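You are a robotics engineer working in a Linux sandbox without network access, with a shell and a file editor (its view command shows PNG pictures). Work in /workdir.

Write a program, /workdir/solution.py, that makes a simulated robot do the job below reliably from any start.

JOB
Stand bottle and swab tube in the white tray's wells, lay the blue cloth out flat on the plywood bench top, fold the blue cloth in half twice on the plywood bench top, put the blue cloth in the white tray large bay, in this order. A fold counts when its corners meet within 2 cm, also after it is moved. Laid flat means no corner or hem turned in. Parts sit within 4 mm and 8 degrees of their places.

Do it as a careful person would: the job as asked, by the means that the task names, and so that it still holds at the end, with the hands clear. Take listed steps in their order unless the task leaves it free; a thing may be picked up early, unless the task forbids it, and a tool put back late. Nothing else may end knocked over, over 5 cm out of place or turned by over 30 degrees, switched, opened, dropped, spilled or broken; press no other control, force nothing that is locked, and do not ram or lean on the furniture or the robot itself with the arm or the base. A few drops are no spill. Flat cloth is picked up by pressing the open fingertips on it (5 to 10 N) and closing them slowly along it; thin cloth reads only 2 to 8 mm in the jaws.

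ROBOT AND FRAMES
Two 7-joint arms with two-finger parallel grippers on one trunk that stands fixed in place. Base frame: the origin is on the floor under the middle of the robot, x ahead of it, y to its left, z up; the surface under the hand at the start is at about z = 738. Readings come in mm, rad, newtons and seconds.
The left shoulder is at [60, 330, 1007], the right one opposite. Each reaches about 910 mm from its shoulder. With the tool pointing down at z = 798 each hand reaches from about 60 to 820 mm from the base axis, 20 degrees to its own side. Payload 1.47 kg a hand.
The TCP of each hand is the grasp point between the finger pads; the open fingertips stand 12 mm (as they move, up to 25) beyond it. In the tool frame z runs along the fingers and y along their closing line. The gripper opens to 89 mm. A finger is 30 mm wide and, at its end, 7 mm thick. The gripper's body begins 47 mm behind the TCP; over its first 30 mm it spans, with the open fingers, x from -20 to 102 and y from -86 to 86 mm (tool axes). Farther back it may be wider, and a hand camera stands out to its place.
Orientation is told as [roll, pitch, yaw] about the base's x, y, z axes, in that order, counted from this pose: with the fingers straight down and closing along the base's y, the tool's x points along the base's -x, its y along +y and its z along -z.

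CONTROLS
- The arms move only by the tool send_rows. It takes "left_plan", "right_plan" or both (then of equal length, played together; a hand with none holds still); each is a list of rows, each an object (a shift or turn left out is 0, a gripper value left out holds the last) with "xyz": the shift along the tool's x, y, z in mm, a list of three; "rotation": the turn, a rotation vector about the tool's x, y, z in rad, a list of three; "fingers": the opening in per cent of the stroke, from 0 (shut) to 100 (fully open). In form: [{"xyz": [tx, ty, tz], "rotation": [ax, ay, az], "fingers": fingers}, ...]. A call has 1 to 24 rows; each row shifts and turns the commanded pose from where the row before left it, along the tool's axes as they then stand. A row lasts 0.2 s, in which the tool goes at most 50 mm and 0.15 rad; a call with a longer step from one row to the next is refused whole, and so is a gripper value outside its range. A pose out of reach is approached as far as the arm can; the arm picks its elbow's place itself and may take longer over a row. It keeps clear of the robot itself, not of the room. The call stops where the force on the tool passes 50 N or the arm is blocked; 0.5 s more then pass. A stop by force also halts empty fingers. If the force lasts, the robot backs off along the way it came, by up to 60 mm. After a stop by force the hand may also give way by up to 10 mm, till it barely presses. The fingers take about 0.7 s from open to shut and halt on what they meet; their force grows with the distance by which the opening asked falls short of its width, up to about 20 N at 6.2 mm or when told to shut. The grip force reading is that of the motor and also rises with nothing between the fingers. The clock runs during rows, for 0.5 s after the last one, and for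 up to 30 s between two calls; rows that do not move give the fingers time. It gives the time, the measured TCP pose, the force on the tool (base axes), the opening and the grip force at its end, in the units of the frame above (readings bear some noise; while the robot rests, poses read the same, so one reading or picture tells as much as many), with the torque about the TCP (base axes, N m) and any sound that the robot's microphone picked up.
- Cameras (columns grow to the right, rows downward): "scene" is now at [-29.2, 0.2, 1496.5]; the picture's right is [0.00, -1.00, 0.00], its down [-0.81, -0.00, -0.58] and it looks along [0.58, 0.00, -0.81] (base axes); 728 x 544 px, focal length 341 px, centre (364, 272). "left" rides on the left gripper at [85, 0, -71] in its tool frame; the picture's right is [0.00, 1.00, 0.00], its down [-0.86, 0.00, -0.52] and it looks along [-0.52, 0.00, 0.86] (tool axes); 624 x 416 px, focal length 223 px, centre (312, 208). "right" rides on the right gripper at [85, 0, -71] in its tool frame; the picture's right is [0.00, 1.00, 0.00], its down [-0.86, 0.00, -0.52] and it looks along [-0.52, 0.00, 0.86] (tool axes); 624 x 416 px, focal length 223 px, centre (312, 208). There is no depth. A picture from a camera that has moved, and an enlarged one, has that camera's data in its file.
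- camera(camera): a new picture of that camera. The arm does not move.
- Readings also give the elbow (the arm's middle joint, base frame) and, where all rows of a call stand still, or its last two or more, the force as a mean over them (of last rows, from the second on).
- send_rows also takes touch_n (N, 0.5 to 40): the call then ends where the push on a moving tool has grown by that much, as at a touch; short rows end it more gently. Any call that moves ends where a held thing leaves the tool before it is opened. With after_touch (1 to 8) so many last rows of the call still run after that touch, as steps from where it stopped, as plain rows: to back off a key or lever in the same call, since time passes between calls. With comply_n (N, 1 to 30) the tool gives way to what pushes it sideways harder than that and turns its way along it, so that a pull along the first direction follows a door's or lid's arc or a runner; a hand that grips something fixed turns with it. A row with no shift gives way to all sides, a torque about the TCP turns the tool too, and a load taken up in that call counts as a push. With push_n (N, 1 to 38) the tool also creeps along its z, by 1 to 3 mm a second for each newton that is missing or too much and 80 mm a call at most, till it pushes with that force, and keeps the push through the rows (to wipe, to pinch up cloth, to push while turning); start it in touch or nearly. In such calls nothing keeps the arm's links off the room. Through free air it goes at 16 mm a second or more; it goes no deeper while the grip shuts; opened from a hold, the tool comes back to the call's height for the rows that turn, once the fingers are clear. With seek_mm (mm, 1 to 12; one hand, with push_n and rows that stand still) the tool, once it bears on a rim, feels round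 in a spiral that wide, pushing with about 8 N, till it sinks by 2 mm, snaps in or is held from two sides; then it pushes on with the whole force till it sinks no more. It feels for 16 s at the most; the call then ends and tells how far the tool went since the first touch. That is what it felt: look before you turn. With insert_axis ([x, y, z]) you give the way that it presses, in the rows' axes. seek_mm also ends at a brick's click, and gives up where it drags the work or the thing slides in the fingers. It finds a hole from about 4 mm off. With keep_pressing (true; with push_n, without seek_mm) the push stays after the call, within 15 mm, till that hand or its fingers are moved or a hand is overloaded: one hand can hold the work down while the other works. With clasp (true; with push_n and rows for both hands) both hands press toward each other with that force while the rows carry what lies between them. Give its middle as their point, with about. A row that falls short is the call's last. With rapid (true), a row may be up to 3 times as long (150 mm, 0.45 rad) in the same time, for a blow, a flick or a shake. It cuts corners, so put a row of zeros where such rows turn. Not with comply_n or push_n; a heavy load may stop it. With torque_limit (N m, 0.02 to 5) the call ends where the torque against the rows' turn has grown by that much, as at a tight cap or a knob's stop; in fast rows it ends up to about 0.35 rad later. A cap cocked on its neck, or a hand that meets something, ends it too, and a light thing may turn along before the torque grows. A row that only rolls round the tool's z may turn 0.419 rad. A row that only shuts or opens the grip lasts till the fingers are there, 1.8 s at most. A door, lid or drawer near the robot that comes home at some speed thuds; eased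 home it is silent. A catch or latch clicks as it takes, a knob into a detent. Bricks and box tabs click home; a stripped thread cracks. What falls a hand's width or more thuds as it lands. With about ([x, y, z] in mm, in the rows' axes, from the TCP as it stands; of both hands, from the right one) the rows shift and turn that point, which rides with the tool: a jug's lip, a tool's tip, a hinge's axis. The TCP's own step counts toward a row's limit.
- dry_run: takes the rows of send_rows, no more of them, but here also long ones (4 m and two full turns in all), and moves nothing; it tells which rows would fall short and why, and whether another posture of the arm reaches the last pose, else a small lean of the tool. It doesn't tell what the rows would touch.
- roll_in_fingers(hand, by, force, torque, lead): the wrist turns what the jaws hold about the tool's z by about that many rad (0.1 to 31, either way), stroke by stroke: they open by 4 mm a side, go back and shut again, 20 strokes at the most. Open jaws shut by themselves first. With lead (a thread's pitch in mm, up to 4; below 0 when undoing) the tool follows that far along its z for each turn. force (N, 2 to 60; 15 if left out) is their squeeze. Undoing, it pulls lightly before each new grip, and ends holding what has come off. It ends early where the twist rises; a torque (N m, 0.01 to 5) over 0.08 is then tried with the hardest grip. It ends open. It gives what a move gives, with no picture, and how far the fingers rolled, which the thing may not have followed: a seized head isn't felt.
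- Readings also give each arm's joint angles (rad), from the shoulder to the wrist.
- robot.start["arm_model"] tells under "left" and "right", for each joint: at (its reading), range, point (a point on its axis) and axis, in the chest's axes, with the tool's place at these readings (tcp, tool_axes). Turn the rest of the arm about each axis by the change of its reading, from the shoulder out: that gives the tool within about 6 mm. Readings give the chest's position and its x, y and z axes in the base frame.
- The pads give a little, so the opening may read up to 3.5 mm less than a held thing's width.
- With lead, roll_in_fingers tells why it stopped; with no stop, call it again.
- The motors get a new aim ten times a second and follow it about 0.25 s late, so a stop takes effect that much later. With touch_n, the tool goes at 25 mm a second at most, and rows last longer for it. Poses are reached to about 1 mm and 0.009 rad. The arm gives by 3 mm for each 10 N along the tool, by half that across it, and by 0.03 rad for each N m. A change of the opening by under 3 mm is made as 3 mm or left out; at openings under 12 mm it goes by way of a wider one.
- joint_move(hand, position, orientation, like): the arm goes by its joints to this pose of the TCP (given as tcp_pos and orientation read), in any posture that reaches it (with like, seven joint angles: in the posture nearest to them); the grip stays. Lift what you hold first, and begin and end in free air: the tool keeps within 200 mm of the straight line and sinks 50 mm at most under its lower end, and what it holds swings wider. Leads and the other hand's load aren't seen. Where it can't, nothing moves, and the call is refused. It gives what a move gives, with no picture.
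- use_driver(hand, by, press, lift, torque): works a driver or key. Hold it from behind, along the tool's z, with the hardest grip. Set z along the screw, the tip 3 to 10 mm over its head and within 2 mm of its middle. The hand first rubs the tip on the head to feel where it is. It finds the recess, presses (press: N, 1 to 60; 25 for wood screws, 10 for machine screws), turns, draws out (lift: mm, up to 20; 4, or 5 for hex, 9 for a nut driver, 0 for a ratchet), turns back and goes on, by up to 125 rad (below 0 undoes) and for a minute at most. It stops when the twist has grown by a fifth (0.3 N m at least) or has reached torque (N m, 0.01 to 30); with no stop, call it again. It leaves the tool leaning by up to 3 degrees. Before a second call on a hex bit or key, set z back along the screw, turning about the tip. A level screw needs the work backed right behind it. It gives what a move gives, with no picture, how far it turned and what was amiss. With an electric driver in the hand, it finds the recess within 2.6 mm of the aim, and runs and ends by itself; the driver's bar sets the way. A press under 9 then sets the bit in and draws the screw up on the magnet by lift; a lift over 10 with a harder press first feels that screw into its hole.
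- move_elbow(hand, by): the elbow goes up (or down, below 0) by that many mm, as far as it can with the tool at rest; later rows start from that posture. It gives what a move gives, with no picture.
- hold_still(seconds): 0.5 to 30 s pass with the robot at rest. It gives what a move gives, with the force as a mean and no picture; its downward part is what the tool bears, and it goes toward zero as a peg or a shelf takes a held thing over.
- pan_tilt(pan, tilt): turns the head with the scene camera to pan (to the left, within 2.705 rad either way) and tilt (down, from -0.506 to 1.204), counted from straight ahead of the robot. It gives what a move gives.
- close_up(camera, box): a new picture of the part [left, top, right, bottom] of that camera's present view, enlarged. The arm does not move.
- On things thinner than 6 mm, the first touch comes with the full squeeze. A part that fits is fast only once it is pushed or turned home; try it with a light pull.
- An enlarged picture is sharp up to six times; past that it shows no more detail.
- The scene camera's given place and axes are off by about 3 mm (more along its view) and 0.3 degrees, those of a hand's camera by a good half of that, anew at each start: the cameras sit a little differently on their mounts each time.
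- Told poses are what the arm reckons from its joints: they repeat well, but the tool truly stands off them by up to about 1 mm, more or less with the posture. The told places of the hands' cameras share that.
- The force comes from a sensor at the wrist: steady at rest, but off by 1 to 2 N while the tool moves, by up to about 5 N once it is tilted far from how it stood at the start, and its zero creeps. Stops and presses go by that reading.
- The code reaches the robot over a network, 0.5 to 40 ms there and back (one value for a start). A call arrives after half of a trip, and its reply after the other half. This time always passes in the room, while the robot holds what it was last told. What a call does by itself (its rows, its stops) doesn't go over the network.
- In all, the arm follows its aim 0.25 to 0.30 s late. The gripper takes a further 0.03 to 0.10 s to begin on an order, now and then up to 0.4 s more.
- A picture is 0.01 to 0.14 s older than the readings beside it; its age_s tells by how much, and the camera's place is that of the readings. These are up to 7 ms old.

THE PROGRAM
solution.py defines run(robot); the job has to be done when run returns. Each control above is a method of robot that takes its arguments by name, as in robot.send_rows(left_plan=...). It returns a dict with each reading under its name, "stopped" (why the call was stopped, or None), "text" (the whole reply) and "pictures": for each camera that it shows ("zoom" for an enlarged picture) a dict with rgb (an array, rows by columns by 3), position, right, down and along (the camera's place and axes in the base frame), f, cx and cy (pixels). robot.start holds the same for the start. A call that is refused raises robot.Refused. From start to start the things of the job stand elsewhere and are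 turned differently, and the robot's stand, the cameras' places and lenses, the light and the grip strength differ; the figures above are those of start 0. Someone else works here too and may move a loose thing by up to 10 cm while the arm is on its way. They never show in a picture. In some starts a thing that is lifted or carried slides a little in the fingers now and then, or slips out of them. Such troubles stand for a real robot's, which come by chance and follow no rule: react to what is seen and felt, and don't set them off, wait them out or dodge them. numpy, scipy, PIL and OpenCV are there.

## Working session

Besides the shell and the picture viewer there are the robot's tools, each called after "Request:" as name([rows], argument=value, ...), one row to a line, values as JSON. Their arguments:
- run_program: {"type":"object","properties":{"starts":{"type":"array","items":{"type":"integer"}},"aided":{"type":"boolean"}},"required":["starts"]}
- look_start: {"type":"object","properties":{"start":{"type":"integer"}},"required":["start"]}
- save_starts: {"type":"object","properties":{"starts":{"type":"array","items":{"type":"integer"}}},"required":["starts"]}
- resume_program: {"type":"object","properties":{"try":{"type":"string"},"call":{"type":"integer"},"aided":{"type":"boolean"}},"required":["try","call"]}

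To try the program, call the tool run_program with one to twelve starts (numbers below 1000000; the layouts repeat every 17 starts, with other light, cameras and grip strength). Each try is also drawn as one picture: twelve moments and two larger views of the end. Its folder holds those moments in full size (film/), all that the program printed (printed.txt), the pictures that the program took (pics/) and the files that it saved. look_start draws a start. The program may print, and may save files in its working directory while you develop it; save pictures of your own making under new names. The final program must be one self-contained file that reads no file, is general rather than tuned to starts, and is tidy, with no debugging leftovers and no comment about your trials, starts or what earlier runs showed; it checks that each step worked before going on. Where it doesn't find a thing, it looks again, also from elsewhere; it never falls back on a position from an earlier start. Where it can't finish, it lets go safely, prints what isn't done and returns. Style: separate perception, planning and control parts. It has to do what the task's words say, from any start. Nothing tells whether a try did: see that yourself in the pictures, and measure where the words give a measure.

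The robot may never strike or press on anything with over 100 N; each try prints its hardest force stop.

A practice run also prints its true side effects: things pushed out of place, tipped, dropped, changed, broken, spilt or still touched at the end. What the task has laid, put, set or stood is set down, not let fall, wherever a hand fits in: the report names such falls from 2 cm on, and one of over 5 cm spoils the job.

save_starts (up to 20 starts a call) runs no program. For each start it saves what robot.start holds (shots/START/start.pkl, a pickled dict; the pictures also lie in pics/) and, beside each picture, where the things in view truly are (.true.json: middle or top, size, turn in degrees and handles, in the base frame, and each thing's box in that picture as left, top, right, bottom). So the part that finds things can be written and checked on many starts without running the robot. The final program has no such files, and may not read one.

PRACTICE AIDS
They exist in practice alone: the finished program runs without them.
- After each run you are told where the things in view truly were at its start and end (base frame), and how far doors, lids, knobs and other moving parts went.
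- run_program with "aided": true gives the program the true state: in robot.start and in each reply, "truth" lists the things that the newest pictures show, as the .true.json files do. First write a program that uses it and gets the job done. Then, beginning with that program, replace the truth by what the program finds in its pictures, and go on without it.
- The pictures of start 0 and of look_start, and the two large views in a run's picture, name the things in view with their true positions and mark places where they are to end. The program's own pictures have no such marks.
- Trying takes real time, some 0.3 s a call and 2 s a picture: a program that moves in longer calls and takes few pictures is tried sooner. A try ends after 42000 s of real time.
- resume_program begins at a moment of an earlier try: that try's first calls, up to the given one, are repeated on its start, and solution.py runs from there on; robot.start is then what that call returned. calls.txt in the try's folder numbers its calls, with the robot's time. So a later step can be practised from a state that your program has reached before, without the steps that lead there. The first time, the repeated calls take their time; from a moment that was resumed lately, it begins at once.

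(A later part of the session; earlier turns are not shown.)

```bash
cd /workdir && cat src/f_plan_cloth.py src/j_run.py
```

```text
# Where to pinch the cloth, which way is to lead there when it is laid down again, and how wide
# the fingers open. They close along the lead; shut ones only press on the cloth.
Pinch = namedtuple('Pinch', 'point lead opening')
# How the cloth is laid: where the fingertips end, the way that they go, the length that hangs from them
# and, if it is drawn in over the bench's front edge, how far before the end it hangs there. With a
# radius, the cloth goes on from that end in a quarter circle to the left.
Lay = namedtuple('Lay', 'end direction length edge radius', defaults=(0.0, 0.0))
# A hand's part in a carry: its pinch, its side of the lead (1 left, -1 right) and its camera's (1 out, -1 in).
Share = namedtuple('Share', 'pinch side camera')
Carry = namedtuple('Carry', 'shares lay')

DRAW_LENGTH = 70.0
STROKE_FROM, STROKE_TO = 72.0, 18.0
EDGE_MARGIN, FALL_MARGIN, TRAY_MARGIN = 25.0, 95.0, 65.0
# In a bend the cloth trails this far behind the fingertips, which keep this height and then run out straight.
BEND_TRAIL, BEND_HEIGHT, BEND_RUN_OUT = 90.0, 35.0, 100.0
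STAND_FRONT = 170.0
CLOSE_SPAN = 260.0


def reaching(arm, tip, R, axis=None):
    """The pose with the shut fingertips at `tip`, leaning (about `axis`) as far as the arm's reach demands."""
    lean = np.cross(level(tip - arm.shoulder), UP)
    if axis is not None:
        lean = axis * np.sign(axis @ lean)

    def cost(angle):
        wrist = tip - (WRIST_LENGTH + fingertip(0)) * (turn(lean * angle) @ R[:, 2]) - arm.shoulder
        return max(0, norm(wrist) - 680) + max(0, wrist[2] - 350) + 40 * angle

    R = turn(lean * min(np.arange(0, 0.85 if axis is None else 0.5, 0.08), key=cost)) @ R
    return Pose(tip - R[:, 2] * fingertip(0), R)


def pinching_axes(share, lead, span):
    """The tool's axes for a pinch; hands that work close together lean apart."""
    outward = left_of(lead) * share.side
    tilt = max(0.0, (178 - span) / 220) if span else 0.0
    return tool_axes(-UP * np.cos(tilt) - outward * np.sin(tilt), outward * share.camera)


def pinch_pose(arm, share, span):
    """The fingers on the cloth."""
    point, lead, opening = share.pinch
    R = pinching_axes(share, lead, span)
    R = reaching(arm, point, R, R[:, 1] if opening else None).R
    return Pose(at_height(point - R[:, 2] * fingertip(opening), point[2] + finger_depth(R, opening)), R)


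def holding_pose(arm, share, span, middle, lead):
    """A hand's pose when the held edge has this middle and faces `lead`; near the trunk the fingers point back."""
    back = turn(left_of(AHEAD) * np.clip((310 - middle[0]) / 300, 0, 0.45))
    return reaching(arm, middle + left_of(lead) * share.side * span / 2, back @ pinching_axes(share, lead, span),
                    left_of(lead) if 0 < span < CLOSE_SPAN else None)


def held_edge(shares):
    """The middle, lead and span of what these hands pinch."""
    first, last = shares[0], shares[-1]
    if len(shares) == 1:
        return first.pinch.point, first.pinch.lead, 0.0
    along = first.pinch.point - last.pinch.point
    return last.pinch.point + along / 2, -left_of(level(along)) * first.side, norm(along)


def approach_poses(arm, share, span):
    """From high up and off to the side down to where the hand camera checks the pinch."""
    pose = pinch_pose(arm, share, span)
    aside = left_of(share.pinch.lead) * share.side * (max(0, 330 - span) / 2 if span else 0)
    return [arm.staging(shifted(pose, aside), share.pinch.point[2] + TRAVEL_HEIGHT), shifted(pose, UP * 85)]


def laying_course(lay):
    """The held edge is drawn well ahead as it sinks, so that the cloth lies down taut.

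    A cloth that comes in over the bench's edge cannot tuck its corners under as it lands.
    """
    length, edge = lay.length, lay.edge
    if edge:
        steps = [(edge, length + 25), (edge, 0.45 * length), (0.37 * length, 0.4 * length)]
    else:
        steps = [(1.22 * length, 0.85 * length + 62), (0.86 * length, 0.92 * length), (0.37 * length, 0.5 * length)]
    steps += [(22, 10 + 0.16 * length), (0, 15)]
    course = [(lay.end - lay.direction * before + UP * height, lay.direction) for before, height in steps]
    if not lay.radius:
        return course
    pivot = lay.end + left_of(lay.direction) * lay.radius
    leads = [heading(bearing(lay.direction) + angle) for angle in np.linspace(0, np.pi / 2, 5)]
    bend = [(pivot - left_of(lead) * lay.radius + lead * BEND_TRAIL + UP * BEND_HEIGHT, lead) for lead in leads]
    return course[:2] + bend + [(at_height(bend[-1][0], lay.end[2] + 15) + leads[-1] * BEND_RUN_OUT, leads[-1])]


def lifting_course(start, lead, lay):
    """The middle and lead of the held edge, from the bench up to where the cloth hangs over its new place."""
    swing = wrap(bearing(lay.direction) - bearing(lead))
    shift, height = lay.end - lay.direction * min(lay.edge or 1.22 * lay.length, 170) - start, 0.92 * lay.length + 55
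    return [(start + shift * way + UP * height * rise, heading(bearing(lead) + swing * turned))
            for way, rise, turned in ((0, 0.15, 0), (0.4, 0.65, 0), (0.7, 1, 0.25), (0.9, 1, 0.5), (1, 1, 0.75), (1, 1, 1))]


def course_of(start, lead, lay):
    """The whole way of the held edge; where nothing hangs, the cloth is only drawn along the bench."""
    return lifting_course(start, lead, lay) + laying_course(lay) if lay.length else [(lay.end, lead)]


def arm_points(arm, q):
    """Points along the forearm and the hand's body."""
    tool, joints, _ = arm.forward(q)
    return np.vstack([np.linspace(joints[3], joints[4], 6), np.linspace(joints[4], tool.p - 120 * tool.R[:, 2], 3)])


def rate_carry(arms, shares, lay, known):
    """The best camera sides for these shares, and how hard the carry then is on the arms."""
    start, lead, span = held_edge(list(shares.values()))
    course = course_of(start, lead, lay)
    chosen, paths, total = {}, [], 0.0
    for hand, share in shares.items():
        arm, options = arms[hand], []
        for camera in (share.camera,) if 0 < span < CLOSE_SPAN else (-1, 1):
            option = share._replace(camera=camera)
            poses = approach_poses(arm, option, span) + [pinch_pose(arm, option, span)]
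            key = hand, share.side, camera
            if key not in known:
                tracks = [arm.track(q, poses) for q in arm.postures(poses[0])]
                known[key] = sorted(((strain, postures[-1]) for postures, strain in tracks), key=lambda t: t[0])[:2]
            tilt = 2 * abs(poses[-1].R[2, 0])
            for first, q in known[key]:
                if first < 10:
                    postures, strain = arm.track(q, [holding_pose(arm, option, span, *step) for step in course])
                    options.append((max(first, strain) + tilt, option, [q] + postures))
        if not options:
            return np.inf, None
        strain, chosen[hand], postures = min(options, key=lambda option: option[0])
        paths.append([arm_points(arm, q) for q in postures])
        total += strain
    if len(paths) == 2:
        gap = min(np.linalg.norm(a[:, None] - b, axis=2).min() for a, b in zip(*paths))
        total += max(0, 145 - gap) / 5
    return total, Carry(chosen, lay)


def plan_carry(arms, pinches, lays, camera):
    """Which hands take these pinches, and which of the (cost, lay) pairs they lay the cloth to; None if none can."""
    if len(pinches) == 1:
        casts = [{hand: Share(pinches[0], 1, 1)} for hand in SIDE]
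    else:
        side = np.sign((pinches[0].point - pinches[1].point) @ left_of(pinches[0].lead + pinches[1].lead))
        casts = [{first: Share(pinches[0], side, camera), second: Share(pinches[1], -side, 1)}
                 for first, second in itertools.permutations(SIDE)]
    lead = held_edge(list(casts[0].values()))[1]
    lays = [(cost + 0.4 * abs(wrap(bearing(lay.direction) - bearing(lead))), lay) for cost, lay in lays]
    best, least, known = None, 9.0, {}
    for cost, lay in sorted(lays, key=lambda option: option[0]):
        for shares in casts:
            if cost + 0.5 < least:
                strain, carry = rate_carry(arms, shares, lay, known)
                if cost + strain < least:
                    best, least = carry, cost + strain
    return best


class Room:
    """The free plywood to the right of the tray."""

    def __init__(self, arms, bench, tray):
        self.bench, self.tray = bench, tray
        self.width = bench.coordinates(tray.outline())[1].min() - TRAY_MARGIN
        self.handy = at_height((arms['left'].shoulder + arms['right'].shoulder) / 2 + AHEAD * 400, bench.corner[2])

    def way_in(self, points, margin=EDGE_MARGIN):
        """The shortest shift that brings these points on to the free plywood, this far from its front edge."""
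        ahead, left = self.bench.coordinates(points)
        sideways = min(max(0, EDGE_MARGIN - left.min()), self.width - left.max())
        return self.bench.place(max(0, margin - ahead.min()), sideways) - self.bench.corner

    def holds(self, points):
        """Whether these points lie on the plywood and clear of the tray."""
        return norm(self.way_in(points)) < EDGE_MARGIN

    def lay(self, direction, length, width):
        """A lay as handy as the room allows, well back from the front edge."""
        end = self.handy + direction * length / 2
        covered = [end + direction * along + left_of(direction) * side * width / 2
                   for along in (25, -length - 10) for side in (1, -1)]
        return Lay(end + self.way_in(covered, FALL_MARGIN), direction, length)

    def lay_from_edge(self, ahead, left, length):
        """A lay that ends at this place and begins in the gap between the robot's stand and the bench."""
        gap = self.bench.place(0, left)[0] - STAND_FRONT
        return Lay(self.bench.place(ahead, left), self.bench.ahead, length, ahead + min(gap / 2, 45))

    def lay_over_edge(self, length, width, margin):
        """A lay from the front edge inward that leaves the cloth `margin` behind that edge."""
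        left = np.clip(self.bench.coordinates(self.handy)[1], width / 2 + EDGE_MARGIN, self.width - width / 2)
        return self.lay_from_edge(margin + length, left, length)

    def lay_toward_tray(self, length):
        """A lay over the front edge that bends round, so that the held edge ends facing the large bay."""
        radius = 100
        left = np.clip(self.bench.coordinates(self.handy)[1] - 100, 115, self.width - radius - BEND_TRAIL - BEND_RUN_OUT - 50)
        return self.lay_from_edge(self.bench.coordinates(self.tray.bay())[0] - radius, left, length)._replace(radius=radius)

    def spreading_lays(self, pinches):
        """Lays for a cloth that hangs from these pinches, each with a cost for being awkward."""
        ahead, left, length = self.bench.ahead, left_of(self.bench.ahead), CLOTH_SIDE - 38
        if len(pinches) == 1:
            return [(0, self.lay(way * left, 400, 200)) for way in (1, -1)]
        return ([(0, self.lay_over_edge(length, CLOTH_SIDE, DRAW_LENGTH + 35))]
                + [(3, self.lay(direction, length, CLOTH_SIDE)) for direction in (-ahead, left, -left)])

    def is_clear(self, pinch):
        """Whether the fingers stay off the tray's walls: beside the tray or well within its large bay."""
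        tray = self.tray
        tips = [pinch.point + way * pinch.lead * (pinch.opening / 2 + 8) for way in (1, -1)]
        return (all(tray.distance(tip) > 24 for tip in tips)
                or all(tray.distance(tip) < -20 and (tip - tray.bay()) @ tray.ahead < 60 for tip in tips))


def trust(cloth, corner, laid, blunt):
    """How likely a corner of the outline is one of the cloth's own; the trailing ones have hung free.

    A corner known to be turned in opens only if it hangs free.
    """
    if any(apart(corner.point, point) < 70 for point in blunt):
        return 0.02
    trailing = laid is not None and corner.point @ laid < (cloth.outline @ laid).min() + 20
    return float(1 / (1 + np.exp(4.5 - corner.boldness - 1.6 * cloth.share - 1.2 * trailing)))


def corner_pinch(corner, lead, opening):
    """A pinch just inside a corner."""
    depth = (opening / 2 - 1) / np.sin(np.clip(corner.angle, 1.2, 1.8) / 2)
    return Pinch(corner.point + level(corner.edges[0] + corner.edges[1]) * depth, lead, opening)


def edge_lead(corner, edge, lead):
    """The outward direction of one of a corner's edges, kept near to the common lead of both hands."""
    outward = left_of(corner.edges[edge]) * (-1, 1)[edge]
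    return heading(bearing(lead) + np.clip(wrap(bearing(outward) - bearing(lead)), -0.6, 0.6))


def spreading_options(cloth, laid, blunt, opening):
    """Ways to take hold of a cloth that is not yet flat, each with its promise.

    Best are both corners of a side that was not held last; then a corner and its hem, one corner, and last the middle.
    """
    options = []
    for a, b in itertools.permutations(cloth.corners, 2):
        along, span = level(b.point - a.point), apart(a.point, b.point)
        lead = -left_of(along)
        if 170 < span < 1.06 * CLOTH_SIDE and (cloth.middle - a.point) @ lead < 0:
            neighbours = 1 / (1 + (((cloth.outline - a.point) @ lead).max() / 80) ** 4)
            facing = 0.7 + 0.3 * min(a.edges[0] @ along, -b.edges[1] @ along)
            whole = min(span / CLOTH_SIDE, 1) ** (2 * cloth.share) * (min(*a.runs, *b.runs, 80) / 40) ** 0.4
            fresh = 0.35 if laid is not None and lead @ laid > 0.7 else 1
            options.append((trust(cloth, a, laid, blunt) * trust(cloth, b, laid, blunt) * neighbours * facing * whole * fresh,
                            [corner_pinch(corner, edge_lead(corner, edge, lead), opening) for edge, corner in enumerate((a, b))]))
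    for corner in cloth.corners:
        for way, run in zip((1, -1), corner.runs):
            middle, along = fit_line(cloth.stretch(corner.index, way * (run - 34), way * (run - 6)))
            lead = -left_of(along) * way
            if 165 < run < 1.06 * CLOTH_SIDE:
                options.append((trust(cloth, corner, laid, blunt) * 0.3 * run / CLOTH_SIDE,
                                [corner_pinch(corner, lead, opening), Pinch(middle - lead * opening / 2, lead, opening)]))
        options.append((0.1 * trust(cloth, corner, laid, blunt),
                        [corner_pinch(corner, -level(corner.edges[0] + corner.edges[1]), opening + 10)]))
    options.append((1e-6, [Pinch(cloth.middle, AHEAD, opening)]))
    return [option for option in options if len(option[1]) == 1 or cloth.share > 0.3]


def drawing_pinches(cloth, side):
    """Where shut fingertips press on one side of the cloth to draw it along."""
    sheet = cloth.sheet
    outward, along = sheet.outward[side], sheet.lines[side][1]
    return [Pinch(cloth.nearest(sheet.middles[side] + along * way * 0.36 * sheet.lengths[side]) - outward * 16, outward, 0)
            for way in (1, -1)]


def plan_strokes(arms, sheet, first):
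    """For each hand, a stroke of the shut fingertips out toward one of two opposite corners, if both are within reach."""
    strokes = {}
    for hand, index in zip(('right', 'left'), sorted((first, first + 2), key=lambda i: sheet.corners[i][1])):
        corner, outward = sheet.corners[index], level(sheet.corners[index] - sheet.middle)
        share = Share(Pinch(corner - outward * STROKE_FROM, outward, 0), 1, 1)
        strain, strokes[index] = rate_carry(arms, {hand: share}, Lay(corner, outward, 0), {})
        if strain > 9:
            return {}
    return strokes


def midline_pinches(sheet, lead, opening, insets):
    """Pinches just behind the line that halves the sheet, near its left and right end as seen along `lead`."""
    pinches, left = [], sheet.side_toward(left_of(lead))
    for side, inset in zip((left, (left + 2) % 4), insets):
        inward = level(sheet.middles[side - 2] - sheet.middles[side])
        ahead = left_of(inward) * np.sign(left_of(inward) @ lead)
        pinches.append(Pinch(sheet.middles[side] + inward * inset - ahead * 4, ahead, opening))
    return pinches


def plan_stowing(sheet, tray, depth):
    """The left hand takes the spine that faces the tray, with one finger `depth` inside it, and lays it in the bay."""
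    left, opening = left_of(tray.ahead), depth + 12
    side = sheet.side_toward(left)
    pinch = Pinch(sheet.middles[side] - sheet.outward[side] * (depth - opening / 2), sheet.outward[side], opening)
    return Carry({'left': Share(pinch, 1, 1)}, Lay(tray.bay() + left * 55 + UP * TRAY_FLOOR, left, CLOTH_SIDE / 2 - 30))


def let_go_safely(body):
    """Sets down whatever a hand still holds and takes both hands out of the way."""
    for hand in SIDE:
        if body.grasp_force(hand) > 5 and body.opening(hand) > ONE_LAYER:
            body.touch_down(hand, body.pose(hand).p[2] - body.table - fingertip(0))
            body.grip([hand], min(body.opening(hand) + 25, STROKE))
    body.park(*SIDE)


def run(robot):
    place = Workplace(robot)
    items = [ItemTask(place, kind) for kind in (BOTTLE, TUBE)]
    steps = [(f'stand the {item.kind.name} in its well', item) for item in items]
    steps.append(('lay the cloth out flat, fold it twice and put it in the large bay', ClothTask(place)))
    undone = list(steps)
    try:
        place.survey()
        while undone and undone[0][1].run():
            undone.pop(0)
        if not undone:
            undone = [(words, item) for words, item in steps[:2] if not item.is_seated(item.locate()[1])]
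    except (Failure, robot.Refused) as reason:
        note(f'Stopped: {reason}.')
    try:
        let_go_safely(place.body)
    except robot.Refused as reason:
        note(f'The hands could not be cleared: {reason}.')
    note('Not done: ' + '; '.join(words for words, _ in undone) + '.' if undone else 'Done.')
```

```bash
cd /workdir && cat src/c_see_cloth.py src/g_control.py
```

```text
CLOTH_SIDE = 332.0
OUTLINE_STEP = 2.0

# A corner of the cloth's outline. Its two edges (counter-clockwise one first) are unit vectors
# away from it, with the lengths over which they run straight. A bold one is sharp and stands far out.
Corner = namedtuple('Corner', 'point index angle edges runs boldness')


def fit_line(points):
    """A point on the best line through these points, and its direction from the first to the last."""
    middle = points.mean(axis=0)
    direction = np.linalg.svd(points - middle, full_matrices=False)[2][0]
    return middle, direction * np.sign(direction @ (points[-1] - points[0]))


def crossing(first, second):
    """Where two level lines meet."""
    normal = left_of(second[1])
    slope = first[1] @ normal
    return first[0] + first[1] * ((second[0] - first[0]) @ normal) / (slope if abs(slope) > 1e-3 else 1e-3)


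class Cloth:
    """The cloth's outline as seen from above, counter-clockwise in even steps, and the share of its area that shows."""

    def __init__(self, points):
        points = gaussian_filter1d(points, 1.0, axis=0, mode='wrap')
        signed_area = cv2.contourArea(points[:, :2].astype(np.float32), True)
        loop = np.vstack([points, points[:1]])[::1 if signed_area > 0 else -1]
        walked = np.r_[0, np.cumsum(np.linalg.norm(np.diff(loop, axis=0), axis=1))]
        marks = np.arange(0, walked[-1], OUTLINE_STEP)
        self.outline = np.column_stack([np.interp(marks, walked, column) for column in loop.T])
        self.share = abs(signed_area) / CLOTH_SIDE ** 2
        self.middle = self.outline.mean(axis=0)
        self.corners = self.find_corners()
        self.sheet = fit_sheet(self)

    def stretch(self, index, start, end):
        """The outline from `start` to `end` mm after one of its points."""
        count = int(abs(end - start) / OUTLINE_STEP) + 1
        return self.outline[np.round(index + np.linspace(start, end, count) / OUTLINE_STEP).astype(int) % len(self.outline)]

    def bends(self, arm):
        """How far the outline turns left at each point, measured over `arm` mm each way."""
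        count = int(arm / OUTLINE_STEP)
        after = np.roll(self.outline, -count, axis=0) - self.outline
        before = np.roll(after, count, axis=0)
        return np.arctan2(np.cross(before, after)[:, 2], np.sum(before * after, axis=1))

    def find_corners(self):
        bends, kinks = self.bends(16), np.abs(self.bends(10)) > 0.36
        boldness = 1.55 * self.bends(70) + 1.3 * self.bends(8)
        corners = []
        for index in np.flatnonzero((bends > 0.5) & (bends == maximum_filter1d(bends, 17, mode='wrap'))):
            runs, lines = [], []
            for way in (1, -1):
                steps = np.arange(8, 260)
                kinked = np.r_[kinks[(index + way * steps[:-1]) % len(kinks)], True]
                runs.append(steps[kinked.argmax()] * OUTLINE_STEP + 4)
                lines.append(fit_line(self.stretch(index, way * 7, way * np.clip(runs[-1] - 4, 22, 50))))
            tip, point = crossing(*lines), self.outline[index]
            bluntness = np.linalg.norm(self.stretch(index, -10, 10) - tip, axis=1).min()
            angle = float(np.arccos(np.clip(lines[0][1] @ lines[1][1], -1, 1)))
            corners.append(Corner(tip if bluntness < 6 else point, index, angle, (lines[0][1], lines[1][1]), runs, boldness[index]))
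        return corners

    def nearest(self, point):
        return self.outline[np.argmin(np.linalg.norm(self.outline - point, axis=1))]


class Sheet:
    """A four-sided figure, given by its sides' lines counter-clockwise; side i runs from corner i to the next."""

    def __init__(self, lines):
        self.lines = lines
        self.corners = np.array([crossing(lines[i - 1], lines[i]) for i in range(4)])
        self.middles = (self.corners + np.roll(self.corners, -1, axis=0)) / 2
        self.lengths = np.linalg.norm(np.roll(self.corners, -1, axis=0) - self.corners, axis=1)
        self.outward = np.array([-left_of(along) for _, along in lines])
        self.middle = self.corners.mean(axis=0)
        self.diagonals = np.linalg.norm(self.corners[:2] - self.corners[2:], axis=1)

    def side_toward(self, direction):
        return int(np.argmax(self.outward @ direction))


def fit_sheet(cloth):
    """The four-sided figure that follows the cloth's outline best."""
    box = cv2.boxPoints(cv2.minAreaRect(cloth.outline[:, :2].astype(np.float32)))
    box = [at_height(p, cloth.middle[2]) for p in box[::1 if cv2.contourArea(box, True) > 0 else -1]]
    sheet = Sheet([(box[i], level(box[(i + 1) % 4] - box[i])) for i in range(4)])
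    side = np.argmax([(cloth.outline - middle) @ outward for middle, outward in zip(sheet.middles, sheet.outward)], axis=0)
    lines = []
    for i, (_, along) in enumerate(sheet.lines):
        position = (cloth.outline - sheet.middles[i]) @ along
        own = np.flatnonzero((side == i) & (np.abs(position) < 0.42 * sheet.lengths[i]))
        lines.append(fit_line(cloth.outline[own[np.argsort(position[own])]]) if len(own) > 10 else sheet.lines[i])
    return Sheet(lines)


def misfit(cloth):
    """How far the outline strays from its figure's sides, and how far it stays from its corners."""
    sheet = cloth.sheet
    outside = np.max([(cloth.outline - middle) @ outward for middle, outward in zip(sheet.middles, sheet.outward)], axis=0)
    return np.abs(outside).max(), max(apart(cloth.nearest(corner), corner) for corner in sheet.corners)


def is_open(cloth):
    """Whether the cloth lies in one layer, but for ripples and curled corners."""
    return cloth.share > 0.92 and np.ptp(cloth.sheet.lengths) < 22 and misfit(cloth)[1] < 32


def is_flat(cloth, slack):
    """Whether the cloth shows its whole square, with no hem turned in."""
    sheet = cloth.sheet
    return (cloth.share > 0.96 - 0.005 * slack and np.ptp(sheet.lengths) < 13 + slack / 2
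            and np.ptp(sheet.diagonals) < 16 + slack and misfit(cloth)[0] < 9 + slack / 3)


def is_rectangle(cloth, length, width, slack):
    """Whether the outline is a clean rectangle of this size, with no layer standing out by more than `slack`."""
    sides = cloth.sheet.lengths
    excess = np.roll(sides, int(sides[1::2].sum() > sides[::2].sum())) - [length, width, length, width]
    return -slack - 4 < excess.min() and excess.max() < slack and max(misfit(cloth)) < slack + 2


def lies_in_bay(cloth, tray):
    offsets = (cloth.outline - tray.bay()) @ tray.ahead
    return max(map(tray.distance, cloth.outline)) < 4 and offsets.max() < tray.scale * TRAY_WIDTH / 2 + 8


def refine_sheet(view, sheet, needed):
    """The figure as a hand camera sees it from nearby; None unless the needed sides are where they were."""
    blue, across = view.evidence('blue'), np.arange(-22, 22.1, 0.5)
    lines = list(sheet.lines)
    for i, (_, along) in enumerate(sheet.lines):
        points = sheet.middles[i] + np.linspace(-0.46, 0.46, 60)[:, None] * sheet.lengths[i] * along
        profiles = view.sample(blue, points[:, None] + across[:, None] * sheet.outward[i])
        counts = (profiles > 0).sum(axis=1)
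        beyond = np.take_along_axis(profiles, np.minimum(counts[:, None] + np.arange(4, 9), len(across) - 1), axis=1)
        clear = ((profiles[:, :6].min(axis=1) > 0.5) & (beyond.max(axis=1) < -0.5)
                 & (np.linalg.norm((points - view.position)[:, :2], axis=1) < 260))
        if clear.sum() >= 6:
            lines[i] = sheet.middles[i] + sheet.outward[i] * (across[0] + 0.5 * np.median(counts[clear])), along
        elif i in needed:
            return None
    return Sheet(lines)


def find_cloth(view, level_z, allowed):
    """The largest patch of blue wherever allowed(point) holds; None if there is none."""
    plan = Plan((120, -700), (1000, 700), level_z, 1.25)
    mask = (view.sample(view.evidence('blue'), plan.points) > 0).astype(np.uint8)
    for outline in blobs(cv2.morphologyEx(mask, cv2.MORPH_OPEN, disc(3)), 5000):
        if allowed(plan.place(outline).mean(axis=0)):
            return Cloth(plan.place(outline))
    return None


def has_moved(view, cloth):
    """Whether blue shows outside the cloth's known outline; the hands may hide part of it."""
    plan = Plan(cloth.outline.min(axis=0) - 100, cloth.outline.max(axis=0) + 100, cloth.middle[2], 3.0)
    outside = cv2.dilate(plan.fill(cloth.outline), disc(5)) == 0
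    return np.sum(outside & (view.sample(view.evidence('blue'), plan.points) > 0.8)) * plan.cell ** 2 > 500


def cloth_shift(view, cloth, point):
    """How far the cloth round a point lies from where its known outline has it; None if it is not there."""
    search, half = 24, 62
    wide = Plan(point - half - search, point + half + search, cloth.middle[2], 1.0)
    seen = view.sample(view.evidence('blue'), wide.points)
    expected = 2 * wide.fill(cloth.outline).astype(np.float32) - 1
    inner = seen[search:-search, search:-search]
    agreement = cv2.matchTemplate(expected, inner, cv2.TM_CCORR)[::-1, ::-1] / max(np.abs(inner).sum(), 3000)
    shifts = Plan((-search, -search), (search, search), 0, 1.0).points
    best = np.unravel_index(np.argmax(agreement - 0.0012 * np.linalg.norm(shifts, axis=2)), agreement.shape)
    return shifts[best] if agreement[best] > 0.8 and np.abs(shifts[best]).max() < search else None


def bluntness(view, sheet, index):
    """How far the cloth stays from one of the figure's corners, seen from nearby; None if it is not there."""
    seen = refine_sheet(view, sheet, ((index - 1) % 4, index))
    if seen is None:
        return None
    corner = seen.corners[index]
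    plan = Plan(corner - 50, corner + 50, corner[2], 1.0)
    blue = cv2.morphologyEx((view.sample(view.evidence('blue'), plan.points) > 0).astype(np.uint8), cv2.MORPH_OPEN, disc(3))
    return float(np.linalg.norm(plan.points - corner, axis=2)[blue > 0].min(initial=50))


def lopsidedness(view, point, lead, middle):
    """How much farther the cloth reaches ahead of a raised point than behind it."""
    blue, reaches = view.evidence('blue'), []
    starts = point + np.arange(4, 24, 2)[:, None, None] * level(middle - point)
    for way in (1, -1):
        profiles = view.sample(blue, starts + np.arange(80, 200)[:, None] * way * lead)
        reaches.append(np.median((profiles > 0).sum(axis=1)))
    return float(reaches[0] - reaches[1])

# ======================================================================================
# Control
# ======================================================================================

class Body:
    """Moves the arms and takes pictures."""

    ROWS_PER_CALL = 24
    EASY = 0.8

    def __init__(self, robot):
        self.robot = robot
        self.readings = robot.start
        chest = np.array(robot.start['chest position'], float)
        self.arms = {hand: ArmModel(hand, robot.start['arm_model'][hand], chest) for hand in SIDE}
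        self.table = NOMINAL_TABLE

    def pose(self, hand):
        angles = self.readings[hand + '_orientation']
        return Pose(np.array(self.readings[hand + '_tcp_pos'], float),
                    Rotation.from_euler('xyz', angles).as_matrix() @ TOOL_AT_ZERO)

    def joints(self, hand):
        return np.array(self.readings[hand + '_joint angles'], float)

    def opening(self, hand):
        return float(self.readings[hand + '_opening'])

    def grasp_force(self, hand):
        return float(self.readings[hand + '_grasp_force'])

    def send(self, plans, **options):
        """Plays rows for one or both hands; returns why they were stopped, or None."""
        for first in range(0, len(next(iter(plans.values()))), self.ROWS_PER_CALL):
            part = {hand + '_plan': rows[first:first + self.ROWS_PER_CALL] for hand, rows in plans.items()}
            self.readings = self.robot.send_rows(**part, **options)
            if self.readings['stopped']:
                return self.readings['stopped']
        return None

    def follow(self, paths, step=45.0, opening=None, settle=0, **options):
        """Leads the hands together through their poses; an opening may be given for each pose."""
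        last = {hand: self.pose(hand) for hand in paths}
        plans = {hand: [] for hand in paths}
        length = len(next(iter(paths.values())))
        openings = opening if isinstance(opening, list) else [opening] * length
        for index in range(length):
            count = max(steps_between(last[hand], paths[hand][index], step, 0.14) for hand in paths)
            for hand in paths:
                for pose in between(last[hand], paths[hand][index], count):
                    before = last[hand]
                    row = {'xyz': (before.R.T @ (pose.p - before.p)).tolist(),
                           'rotation': turn_vector(before.R.T @ pose.R).tolist()}
                    if openings[index] is not None:
                        row['fingers'] = 100 * min(openings[index], STROKE) / STROKE
                    plans[hand].append(row)
                    last[hand] = pose
        return self.send({hand: rows + [{}] * settle for hand, rows in plans.items()}, **options)

    def move(self, hand, *poses, **options):
        return self.follow({hand: list(poses)}, **options)

    def grip(self, hands, opening, **options):
        return self.send({hand: [{'fingers': 100 * opening / STROKE}] for hand in hands}, **options)

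    def lift_off(self, hands, height):
        """Raises hands that press on something by this much, taking the load off slowly."""
        heights = [*np.arange(0.5, 3.1, 0.5), height]
        self.follow({hand: [shifted(self.pose(hand), UP * up) for up in heights] for hand in hands}, step=20, settle=1)

    def rise(self, hands, height):
        """Lifts those hands that are lower to this height over the bench; hands close together part first."""
        if apart(self.pose('left').p, self.pose('right').p) < CLOSE_SPAN:
            self.follow({hand: [shifted(self.pose(hand), left_of(AHEAD) * SIDE[hand] * 110 + UP * 40)] for hand in SIDE})
        low = [hand for hand in hands if self.pose(hand).p[2] < self.table + height - 15]
        paths = {}
        for hand in low:
            pose = self.pose(hand)
            paths[hand] = [self.arms[hand].staging(pose, self.table + min(height, 160)),
                           self.arms[hand].staging(pose, self.table + height)]
        if paths:
            self.follow(paths)

    def go_by_joints(self, hand, pose, posture):
        """Tells whether the arm found a way to this pose and posture."""
        angles = Rotation.from_matrix(pose.R @ TOOL_AT_ZERO).as_euler('xyz')
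        try:
            self.readings = self.robot.joint_move(hand=hand, position=pose.p.tolist(),
                                                  orientation=angles.tolist(), like=posture.tolist())
        except self.robot.Refused:
            return False
        return True

    def swing(self, hand, pose, posture):
        """Changes an arm's posture by its joints, high over the bench, and in several goes if need be."""
        arm = self.arms[hand]
        self.rise([hand], TRAVEL_HEIGHT)
        for share in (0, 0.5, 0.3, 0.7):
            partway = self.joints(hand) + share * (posture - self.joints(hand))
            if share:
                self.go_by_joints(hand, arm.staging(arm.forward(partway)[0], self.table + TRAVEL_HEIGHT), partway)
            if self.go_by_joints(hand, pose, posture):
                return

    def prepare(self, hand, poses):
        """Gives the arm a posture from which it can go straight through all these poses."""
        arm = self.arms[hand]
        present = arm.track(self.joints(hand), poses)[1]
        if present > self.EASY:
            stage = arm.staging(poses[0], self.table + TRAVEL_HEIGHT)
            posture, strain = arm.best_start([stage] + poses)
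            if strain < present - 0.2:
                self.swing(hand, stage, posture)

    def park(self, *hands):
        """Takes hands out to the sides, clear of the work and of the head camera's view."""
        paths = {}
        for hand in hands:
            pose = Pose(np.array([330.0, 480.0 * SIDE[hand], self.table + TRAVEL_HEIGHT]),
                        tool_axes(-UP, AHEAD - SIDE[hand] * left_of(AHEAD)))
            if norm(pose.p - self.pose(hand).p) > 30:
                paths[hand] = [pose]
        self.rise(list(paths), TRAVEL_HEIGHT)
        for hand, poses in paths.items():
            self.prepare(hand, poses)
        if paths:
            self.follow(paths)

    def touch_down(self, hand, depth, force=3.0):
        """Lowers a hand gently by up to `depth`; tells whether it met something."""
        stop = self.move(hand, shifted(self.pose(hand), -UP * depth), step=3.0, touch_n=force)
        return stop is not None and not has_slipped(stop)


def has_slipped(stop):
    return stop is not None and 'left the tool' in stop


class Eyes:
    """Takes pictures of given places, with what is known of the cameras' errors taken out."""

    def __init__(self, robot, body):
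        self.robot, self.body = robot, body
        self.at_start = {name: View(picture) for name, picture in robot.start['pictures'].items()}
        self.tool_at_start = {hand: body.pose(hand) for hand in SIDE}
        self.corrections = {name: np.zeros(3) for name in ('scene', 'left', 'right')}

    def box(self, camera, points):
        view = self.at_start[camera]
        if camera in SIDE:
            now, then = self.body.pose(camera), self.tool_at_start[camera]
            points = then.p + (points - now.p) @ now.R @ then.R.T
        pixels = view.project(points)
        middle = (pixels.min(axis=0) + pixels.max(axis=0)) / 2
        share = np.clip((np.ptp(pixels, axis=0) / view.size).max(), 0.2, 1)
        low = np.clip(middle - view.size * share / 2, 0, view.size * (1 - share))
        return [int(v) for v in np.r_[low, low + view.size * share]]

    def look(self, camera, points=None):
        """A view from a camera, enlarged on these points if any are given."""
        if points is None:
            picture = self.robot.camera(camera=camera)['pictures'][camera]
        else:
            picture = self.robot.close_up(camera=camera, box=self.box(camera, np.asarray(points)))['pictures']['zoom']
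        if camera not in SIDE:
            return View(picture, self.corrections[camera])
        tool = self.body.pose(camera)
        view = View(picture, tool.R @ self.corrections[camera])
        view.hide_gripper(tool)
        return view

    def calibrate(self, hand):
        """Corrects a hand camera's place by the shut fingertips, seen against the plywood."""
        tool = self.body.pose(hand)
        error = fingertip_error(self.look(hand, cube(tool.p + tool.R[:, 2] * 20, 40)), tool)
        if error is not None:
            self.corrections[hand] += tool.R.T @ error
```

```bash
cd /workdir && cat src/z_dev.py dev/par.py dev/mk.sh dev/x5.py dev/x19.py dev/x21.py dev/ed.py; ls dev; ls
```

```text
# ---------------- dev harness
import pickle, time, traceback
np.set_printoptions(precision=1, suppress=True, linewidth=170)
class Spy:
    """Wraps the robot: saves pictures with the truth and logs calls."""
    def __init__(s, robot):
        s.r = robot; s.Refused = robot.Refused; s.k = 0; s.t0 = time.time(); s.truth = robot.start.get('truth'); s.calls = 0
        s.start = dict(robot.start); s.verbose = True; s.tag = ''
        if 'left_tcp_pos' not in s.start: s.start.update(robot.hold_still(seconds=0.5))
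        if len(s.start.get('pictures') or {}) < 3: s.start['pictures'] = {c: robot.camera(camera=c)['pictures'][c] for c in ('scene', 'left', 'right')}
        s.start.setdefault('arm_model', MODEL0); s.start.setdefault('chest position', [0, 0, 1006.8])
        s.last = s.start; s.log = open('log.txt', 'w')
    def thing(s, key):
        for t in s.truth or []:
            if key in t['name']: return t
    def say(s, *a):
        print('[%.0f]' % s.last.get('time', 0), *a, end=' '); print('   >>', *a, file=s.log, flush=True)
    def __getattr__(s, name):
        f = getattr(s.r, name)
        def call(**kw):
            t = time.time(); r = f(**kw); s.calls += 1
            if name in ('camera', 'close_up'):
                cam = kw['camera']; pic = r['pictures'][cam if name == 'camera' else 'zoom']; s.k += 1
                d = dict(pic); d['rgb'] = cv2.imencode('.png', pic['rgb'][:, :, ::-1])[1]
                d['truth'] = s.truth = r.get('truth'); d['state'] = {k: v for k, v in s.last.items() if k not in ('pictures', 'text', 'truth', 'arm_model')}
                d['table'] = getattr(getattr(s, 'body', None), 'table', None)
                pickle.dump(d, open('snap%03d_%s%s.pkl' % (s.k, cam, s.tag), 'wb'))
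                print(s.calls, name, cam, 'snap', s.k, 'wall %.1f' % (time.time() - t), file=s.log, flush=True)
            elif 'left_tcp_pos' in r:
                s.last = r
                hands = [h for h in SIDE if h + '_plan' in kw or kw.get('hand') == h]
                print(s.calls, name, 't=%.1f wall %.1f' % (r['time'], time.time() - t), {k: (len(v) if k.endswith('plan') else v) for k, v in kw.items() if k not in ('like', 'orientation', 'position')}, (r['stopped'] or '')[:120], file=s.log)
                for h in hands: print('      ', h, r[h + '_tcp_pos'], 'F', r[h + '_wrist_force'], 'o', r[h + '_opening'], r[h + '_grasp_force'], 'q', np.round(r[h + '_joint angles'], 1).tolist(), file=s.log)
                for l in r['text'].split('\n'):
                    if any(w in l for w in ('short', 'sound', 'thud', 'left the', 'slid', 'slip')) and 'none' not in l.lower(): print('       !', l[:260], file=s.log)
                s.log.flush()
            return r
        return call


def hook(owner, name, before=None, after=None):
    f = owner[name] if isinstance(owner, dict) else getattr(owner, name)
    def g(*a, **k):
        if before: before(*a, **k)
        r = f(*a, **k)
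        if after: after(r, *a, **k)
        return r
    owner.__setitem__(name, g) if isinstance(owner, dict) else setattr(owner, name, g)


def start_dev(robot):
    global note, log, gaps, SPY
    import sys
    spy = SPY = Spy(robot); G = globals()
    def note(*a): spy.say(*[{'The cloth has to be laid out again.': 'AGAIN', 'The cloth has moved.': 'MOVED', 'The bottle slipped.': 'Bslip', 'The swab tube slipped.': 'Tslip'}.get(w, w) for w in a])
    def log(*a): print('   >>', *a, file=spy.log, flush=True)
    def say(*a): print(*a, end=' '); log('say', *a)
    def own(): return np.array(spy.thing('cloth')['own_corners'])
    def record(hands):
        name = sys._getframe(2).f_code.co_name; pts = [sh.pinch.point for sh in hands.shares.values()]; t = spy.thing('cloth')
        name = {'shake_out': ('single', 'pair')[len(pts) - 1], 'take_midline': 'fold%d' % (1 + bool(hands.lay.radius)), '<genexpr>': 'stroke'}.get(name, name)
        near = ['%d:%.0f' % (np.argmin(d), d.min()) for d in [np.linalg.norm((own() - p)[:, :2], axis=1) for p in pts]] if t else ''
        log('#%d' % spy.k, t and t['lies_open'], name, ''.join(h[0] for h in hands.shares), *near, 'lead %.0f dir %.0f' % (np.degrees(bearing(hands.lead)), np.degrees(bearing(hands.lay.direction))))
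        if name != 'stroke': print({'single': 's', 'pair': 'p', 'draw': 'D'}.get(name, name), end=' ')
        pickle.dump({'name': name, 'score': 0, 'pinches': [tuple(sh.pinch)[:2] for sh in hands.shares.values()], 'lay': tuple(hands.lay)}, open('act%03d.pkl' % spy.k, 'wb'))
    hook(ClothHands, 'approach', record)
    def state(r, task):
        t = spy.thing('cloth'); c = task.cloth
        log('state A %.2f' % c.share, c.sheet.lengths, np.array(misfit(c)), t and t['own_corners']); log('diag', c.sheet.diagonals, 'at', np.array(task.place.bench.coordinates(c.middle)), 'room %.0f' % task.room.width)
        print('%.0f' % (100 * (t['lies_open'] if t else c.share)), end=' ')
    hook(ClothTask, 'locate', None, state)
    hook(ClothTask, 'hands_for', None, lambda r, task, pinches, *a: r or log('cannot', [p.point for p in pinches]))
    hook(ItemTask, 'uncover', None, lambda r, *a: r and say('unc'))
    hook(Body, 'go_by_joints', None, lambda r, b, hand, pose, q: r or (say('REFUSED'), log(hand, b.joints(hand), q, b.pose(hand).p, pose.p)))
    hook(ItemTask, 'lay_handier', lambda *a: say('handier'))
    hook(G, 'bluntness', None, lambda r, *a: say('b%.0f' % r if r is not None else 'b?'))
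    hook(G, 'lopsidedness', None, lambda r, *a: say('e%.0f' % r))
    hook(G, 'cloth_shift', None, lambda r, *a: log('shift', r))
    hook(G, 'plan_strokes', None, lambda r, *a: r or say('nostroke'))
    hook(ClothHands, 'unpinch', lambda h: say('un(%s)' % ' '.join('%s%.1f' % (k[0], h.body.opening(k)) for k in h.shares)))
    spy.layer = np.arange(4) * 0.01
    def held(r, hands, *a):
        if r: say('o', *[hands.body.opening(h) for h in hands.shares])
    hook(ClothHands, 'take_hold', None, held)
    def aimed(hands):
        if not hands.lay.radius: spy.layer = np.arange(4) * 0.01
        if spy.thing('cloth'):
            spy.layer = np.where((own() - hands.start) @ hands.lead < 0, round(spy.layer.max()) + 1 + spy.layer, round(spy.layer.max()) - spy.layer); log('layers', spy.layer)
    hook(ClothHands, 'lift_straight', aimed)
    def gaps(n, lead=None):
        if not spy.thing('cloth'): return
        o = own(); pairs = sorted(itertools.combinations(range(4), 2), key=lambda p: apart(o[p[0]], o[p[1]]))
        if n == 0:
            say('z%.0f' % (o[:, 2].max() - spy.body.table), 'diag %.0f %.0f' % (norm(o[0] - o[2]), norm(o[1] - o[3])))
        elif n == 1:
            d = [o[max(p, key=lambda i: spy.layer[i])] - o[min(p, key=lambda i: spy.layer[i])] for p in pairs[:2]]
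            say('G1', *['(%.0f %.0f)' % (-v @ lead, v @ left_of(lead)) for v in d])
        else:
            say('G%d=%.0f' % (n, max(norm(o[i] - o[j]) for i, j in pairs))); q = o[np.argsort(spy.layer)]; q = q - q[0]
            log('offsets', *['(%.0f %.0f %.0f)' % (-v @ lead, v @ left_of(lead), v[2]) for v in q[1:]])
    spy.pending = 0
    hook(ClothTask, 'fold_across', lambda t: gaps(0))
    hook(ClothHands, 'lift_straight', lambda h: setattr(spy, 'pending', 1 + bool(h.lay.radius)))
    hook(ClothHands, 'lead_in', lambda h: setattr(spy, 'pending', 3))
    def after(r, t):
        ahead = t.place.bench.ahead
        if spy.pending: gaps(spy.pending, ahead if spy.pending == 1 else left_of(ahead))
        if spy.pending == 3:
            tr = t.place.tray; o = t.cloth.outline - tr.bay(); a, l = o @ tr.ahead, o @ left_of(tr.ahead)
            log('inbay %.0f %.0f %.0f %.0f' % (a.min(), a.max(), l.min(), l.max()), tr.scale)
        spy.pending = 0
    hook(ClothTask, 'locate', None, after)
    place = Workplace(spy); spy.body = place.body
    return spy, place

LAYOUTS = [[565.0, -233.0], [597.0, -334.0], [579.0, -156.0], [484.0, -222.0], [552.0, -158.0], [567.0, -228.0], [656.0, -151.0], [622.0, -159.0], [583.0, -224.0], [539.0, -197.0], [591.0, -226.0], [588.0, -188.0], [579.0, -142.0], [639.0, -135.0], [559.0, -216.0], [518.0, -154.0], [558.0, -215.0]]
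def layout_of(robot):
    c = [t for t in robot.start["truth"] if "cloth" in t["name"]][0]["centre"][:2]
    return int(np.argmin(np.linalg.norm(np.array(LAYOUTS) - c, axis=1)))


def resume_dev(robot):
    spy, place = start_dev(robot)
    place.eyes.look('scene'); place.body.table = spy.thing('bench')['top'][2]
    place.overview(); place.find_bench()
    return spy, place


def peek(place, hand, point, sides, height=45, half=45):
    for a in sides:
        pose = Pose(point - heading(a) * 35 + UP * (height + 25), tool_axes(-UP, heading(a)))
        place.body.prepare(hand, [pose]); place.body.move(hand, shifted(pose, UP * 60), pose, opening=80, settle=1)
        place.eyes.look(hand, point + CIRCLE * half + UP * 10)
FOLDING_ATTEMPTS = 2
SPREADING_MOVES = 12
def trace_fold2(spy, place):
    def own(): return np.array(spy.thing('cloth')['own_corners'])
    def reach(tag, hands):
        if not hands.lay.radius or not spy.thing('cloth'): return
        spy.tag = '_t'; place.eyes.look('left'); spy.tag = ''
        d = (own() - hands.start) @ hands.lead; top = spy.layer > 0.5
        log('reach', tag, 'top', np.sort(d[top]).round(), 'bottom', np.sort(d[~top]).round(), [place.body.opening(h) for h in SIDE])
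    hook(ClothHands, 'take_hold', lambda h, *a: reach('before', h)); hook(ClothHands, 'pinch', None, lambda r, h, *a: reach('pinch', h))
    hook(ClothHands, 'unpinch', None, lambda r, h: reach('unpinch', h))
cd /workdir; cat src/[a-y]_*.py dev/model0.py src/z_dev.py dev/par.py dev/$1.py > solution.py; python -m py_compile solution.py; date
plain_run = run
def run(robot):
    global Workplace
    spy, place = start_dev(robot)
    trace_fold2(spy, place); Workplace = lambda robot: place
    try: plain_run(spy)
    except Exception: print(traceback.format_exc()[-500:])
def run(robot):
    global PINCH_FORCE
    spy, place = resume_dev(robot); task = ClothTask(place); ahead = place.bench.ahead
    spy.layer = np.array([0.0, 0.01, 1.02, 1.03]); PINCH_FORCE = FORCE
    def take_hold(self, *a):
        self.pinch(PACE); self.rise(20); return True
    ClothHands.take_hold = take_hold
    trace_fold2(spy, place)
    task.locate(); task.fold_again()
    print(*[l[6:] for l in open('log.txt') if '>> reach' in l or '>> offsets' in l or '>> course' in l])
FORCE, PACE = 20, 5
MOST_LOPSIDED = 99
def run(robot):
    spy, place = resume_dev(robot); task = ClothTask(place); ahead = place.bench.ahead; left = left_of(ahead); body = place.body
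    task.locate(); sheet = task.cloth.sheet
    def show(tag):
        spy.tag = '_t'; place.eyes.look('scene', sheet.middle + ahead * 40 + CIRCLE * 170); spy.tag = ''
        o = np.array(spy.thing('cloth')['own_corners']); print(tag, np.array([apart(o[2], o[3]), apart(o[0], o[1])]), body.opening('right'), end='; ')
    p = midline_pinches(sheet, left, 48, (25, 20))[1]; p = p._replace(point=p.point + p.lead * 3)
    hands = ClothHands(place, Carry({'right': Share(p, -1, 1)}, Lay(p.point, left, 0)))
    hands.approach(); show('flat'); hands.pinch(4, 7); show('pinched')
    for a, u, pitch in ((0, 0, 0.25), (40, 10, 0), (40, 20, 0), (30, 30, -0.25), (20, -50, 0.25)):
        q = body.pose('right'); tip = q.p + q.R[:, 2] * 20; R = turn(left * pitch) @ q.R
        body.move('right', Pose(tip + ahead * a + UP * (u + 4 * (pitch > 0)) - R[:, 2] * 20, R), step=12, settle=1); show(str((a, u, pitch)))
import glob
def sub(key,a,b):
    f=glob.glob('/workdir/src/'+key+'_*.py')[0] if len(key)==1 else key
    s=open(f).read(); assert s.count(a)==1,(f,s.count(a),a); open(f,'w').write(s.replace(a,b))
def block(key,start,end,new):
    f=glob.glob('/workdir/src/'+key+'_*.py')[0] if len(key)==1 else key
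    s=open(f).read(); assert s.count(start)==1,(f,s.count(start),start); i=s.index(start); j=len(s) if end is None else s.index(end,i+1)
    open(f,'w').write(s[:i]+new+s[j:])
acts.py
base.py
base2.py
blunt.py
crop.py
data.py
e1.py
e10.py
e11.py
e2.py
e3.py
e4.py
e5.py
e6.py
e7.py
e8.py
e9.py
ed.py
f1.py
f2.py
folds.py
gath.py
kin.py
lib.py
mk.sh
mkset.py
model0.py
mont.py
opts.py
opts2.py
opts3.py
outl.py
p2.py
par.py
seq.py
view.py
x1.py
x10.py
x11.py
x12.py
x13.py
x14.py
x15.py
x16.py
x17.py
x18.py
x19.py
x2.py
x20.py
x21.py
x3.py
x4.py
x5.py
x6.py
x7.py
x8.py
x9.py
zs.py
__pycache__
dev
pics
runs
shots
solution.py
src
start0
tmp
```

```bash
cd /workdir && ls runs | tail -20; ls runs/058*; cat runs/058*/printed.txt; cat dev/view.py; grep -n "reach\|>>" runs/058*/log.txt | head -30
```

```text
050_start9
051_start2
052_start2
053_start2
054_start2
055_start2
056_start34
056_start35
056_start36
056_start37
056_start38
056_start39
056_start40
056_start41
056_start42
056_start43
056_start44
056_start45
057_start2
058_start2
act005.pkl
calls.txt
film
film.png
log.txt
pics
printed.txt
snap001_scene.pkl
snap002_scene.pkl
snap003_scene.pkl
snap004_scene.pkl
snap005_scene.pkl
snap006_scene_t.pkl
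snap007_scene_t.pkl
snap008_scene_t.pkl
snap009_scene_t.pkl
snap010_scene_t.pkl
snap011_scene_t.pkl
snap012_scene_t.pkl
solution.py
50 run flat [337.4 330.9] 48.1; pinched [321.2 316.8] 2.3; (0, 0, 0.25) [321.2 316.8] 2.3; (40, 10, 0) [290.6 285.3] 2.3; (40, 20, 0) [263.9 257.6] 2.3; (30, 30, -0.25) [244.  238.8] 2.3; (20, -50, 0.25) [242.9 236.4] 2.3; import sys, glob, pickle, cv2, numpy as np, os
def load(f):
    d=pickle.load(open(f,'rb')); d['rgb']=cv2.imdecode(d['rgb'],1)[:,:,::-1].copy(); return d
def project(pic, P):
    d = np.atleast_2d(P) - pic['position']; z = d @ pic['along']
    return np.column_stack([pic['cx'] + pic['f'] * (d @ pic['right']) / z, pic['cy'] + pic['f'] * (d @ pic['down']) / z])
def draw(f):
    d=load(f); im=d['rgb'][:,:,::-1].copy()
    for t in d['truth'] or []:
        if 'own_corners' in t:
            for i,(u,v) in enumerate(project(d,np.array(t['own_corners']))):
                if abs(u)<5000 and abs(v)<5000:
                    cv2.circle(im,(int(u),int(v)),3,(0,0,255),1); cv2.putText(im,str(i),(int(u)+4,int(v)-4),0,0.5,(0,0,255),1)
    return im
def grid(ims,labs,cols,w,out):
    h=int(w*max(i.shape[0]/i.shape[1] for i in ims)); res=[]
    for lab,i in zip(labs,ims):
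        s=w/i.shape[1]; j=cv2.resize(i,(w,min(h,int(i.shape[0]*s))),interpolation=cv2.INTER_AREA if s<1 else cv2.INTER_CUBIC)
        k=np.zeros((h,w,3),np.uint8); k[:j.shape[0]]=j
        cv2.putText(k,lab,(3,14),0,0.45,(0,0,0),3); cv2.putText(k,lab,(3,14),0,0.45,(0,255,255),1); res.append(k)
    while len(res)%cols: res.append(res[0]*0)
    cv2.imwrite(out,np.vstack([np.hstack(res[i:i+cols]) for i in range(0,len(res),cols)]))
if __name__=='__main__':
    cols,w=int(sys.argv[1]),int(sys.argv[2])
    fs=sys.argv[3:] or sorted(glob.glob(sorted(glob.glob('runs/*'))[-1]+'/**/snap*.pkl',recursive=True))
    grid([draw(f) for f in fs],[f.split('/')[1][:3]+' '+os.path.basename(f)[4:-4] for f in fs],cols,w,'tmp/a.png')
6:   >> state A 0.50 [339.8 163.1 329.6 165.6] [10.8 15.4] [[375.0, -178.0, 746.0], [350.0, 152.0, 750.0], [359.0, 167.0, 746.0], [376.0, -170.0, 745.0]]
7:   >> diag [375.4 370.2] at [160.8 320.3] room 526
8:   >> #5 0.5 run r 1:207 lead 93 dir 94
37:       ! right hand out of reach, approached as far as the arm can: row 5 (row 5: the arm is stretched; short by 4.0 mm and 0.017 rad)
```

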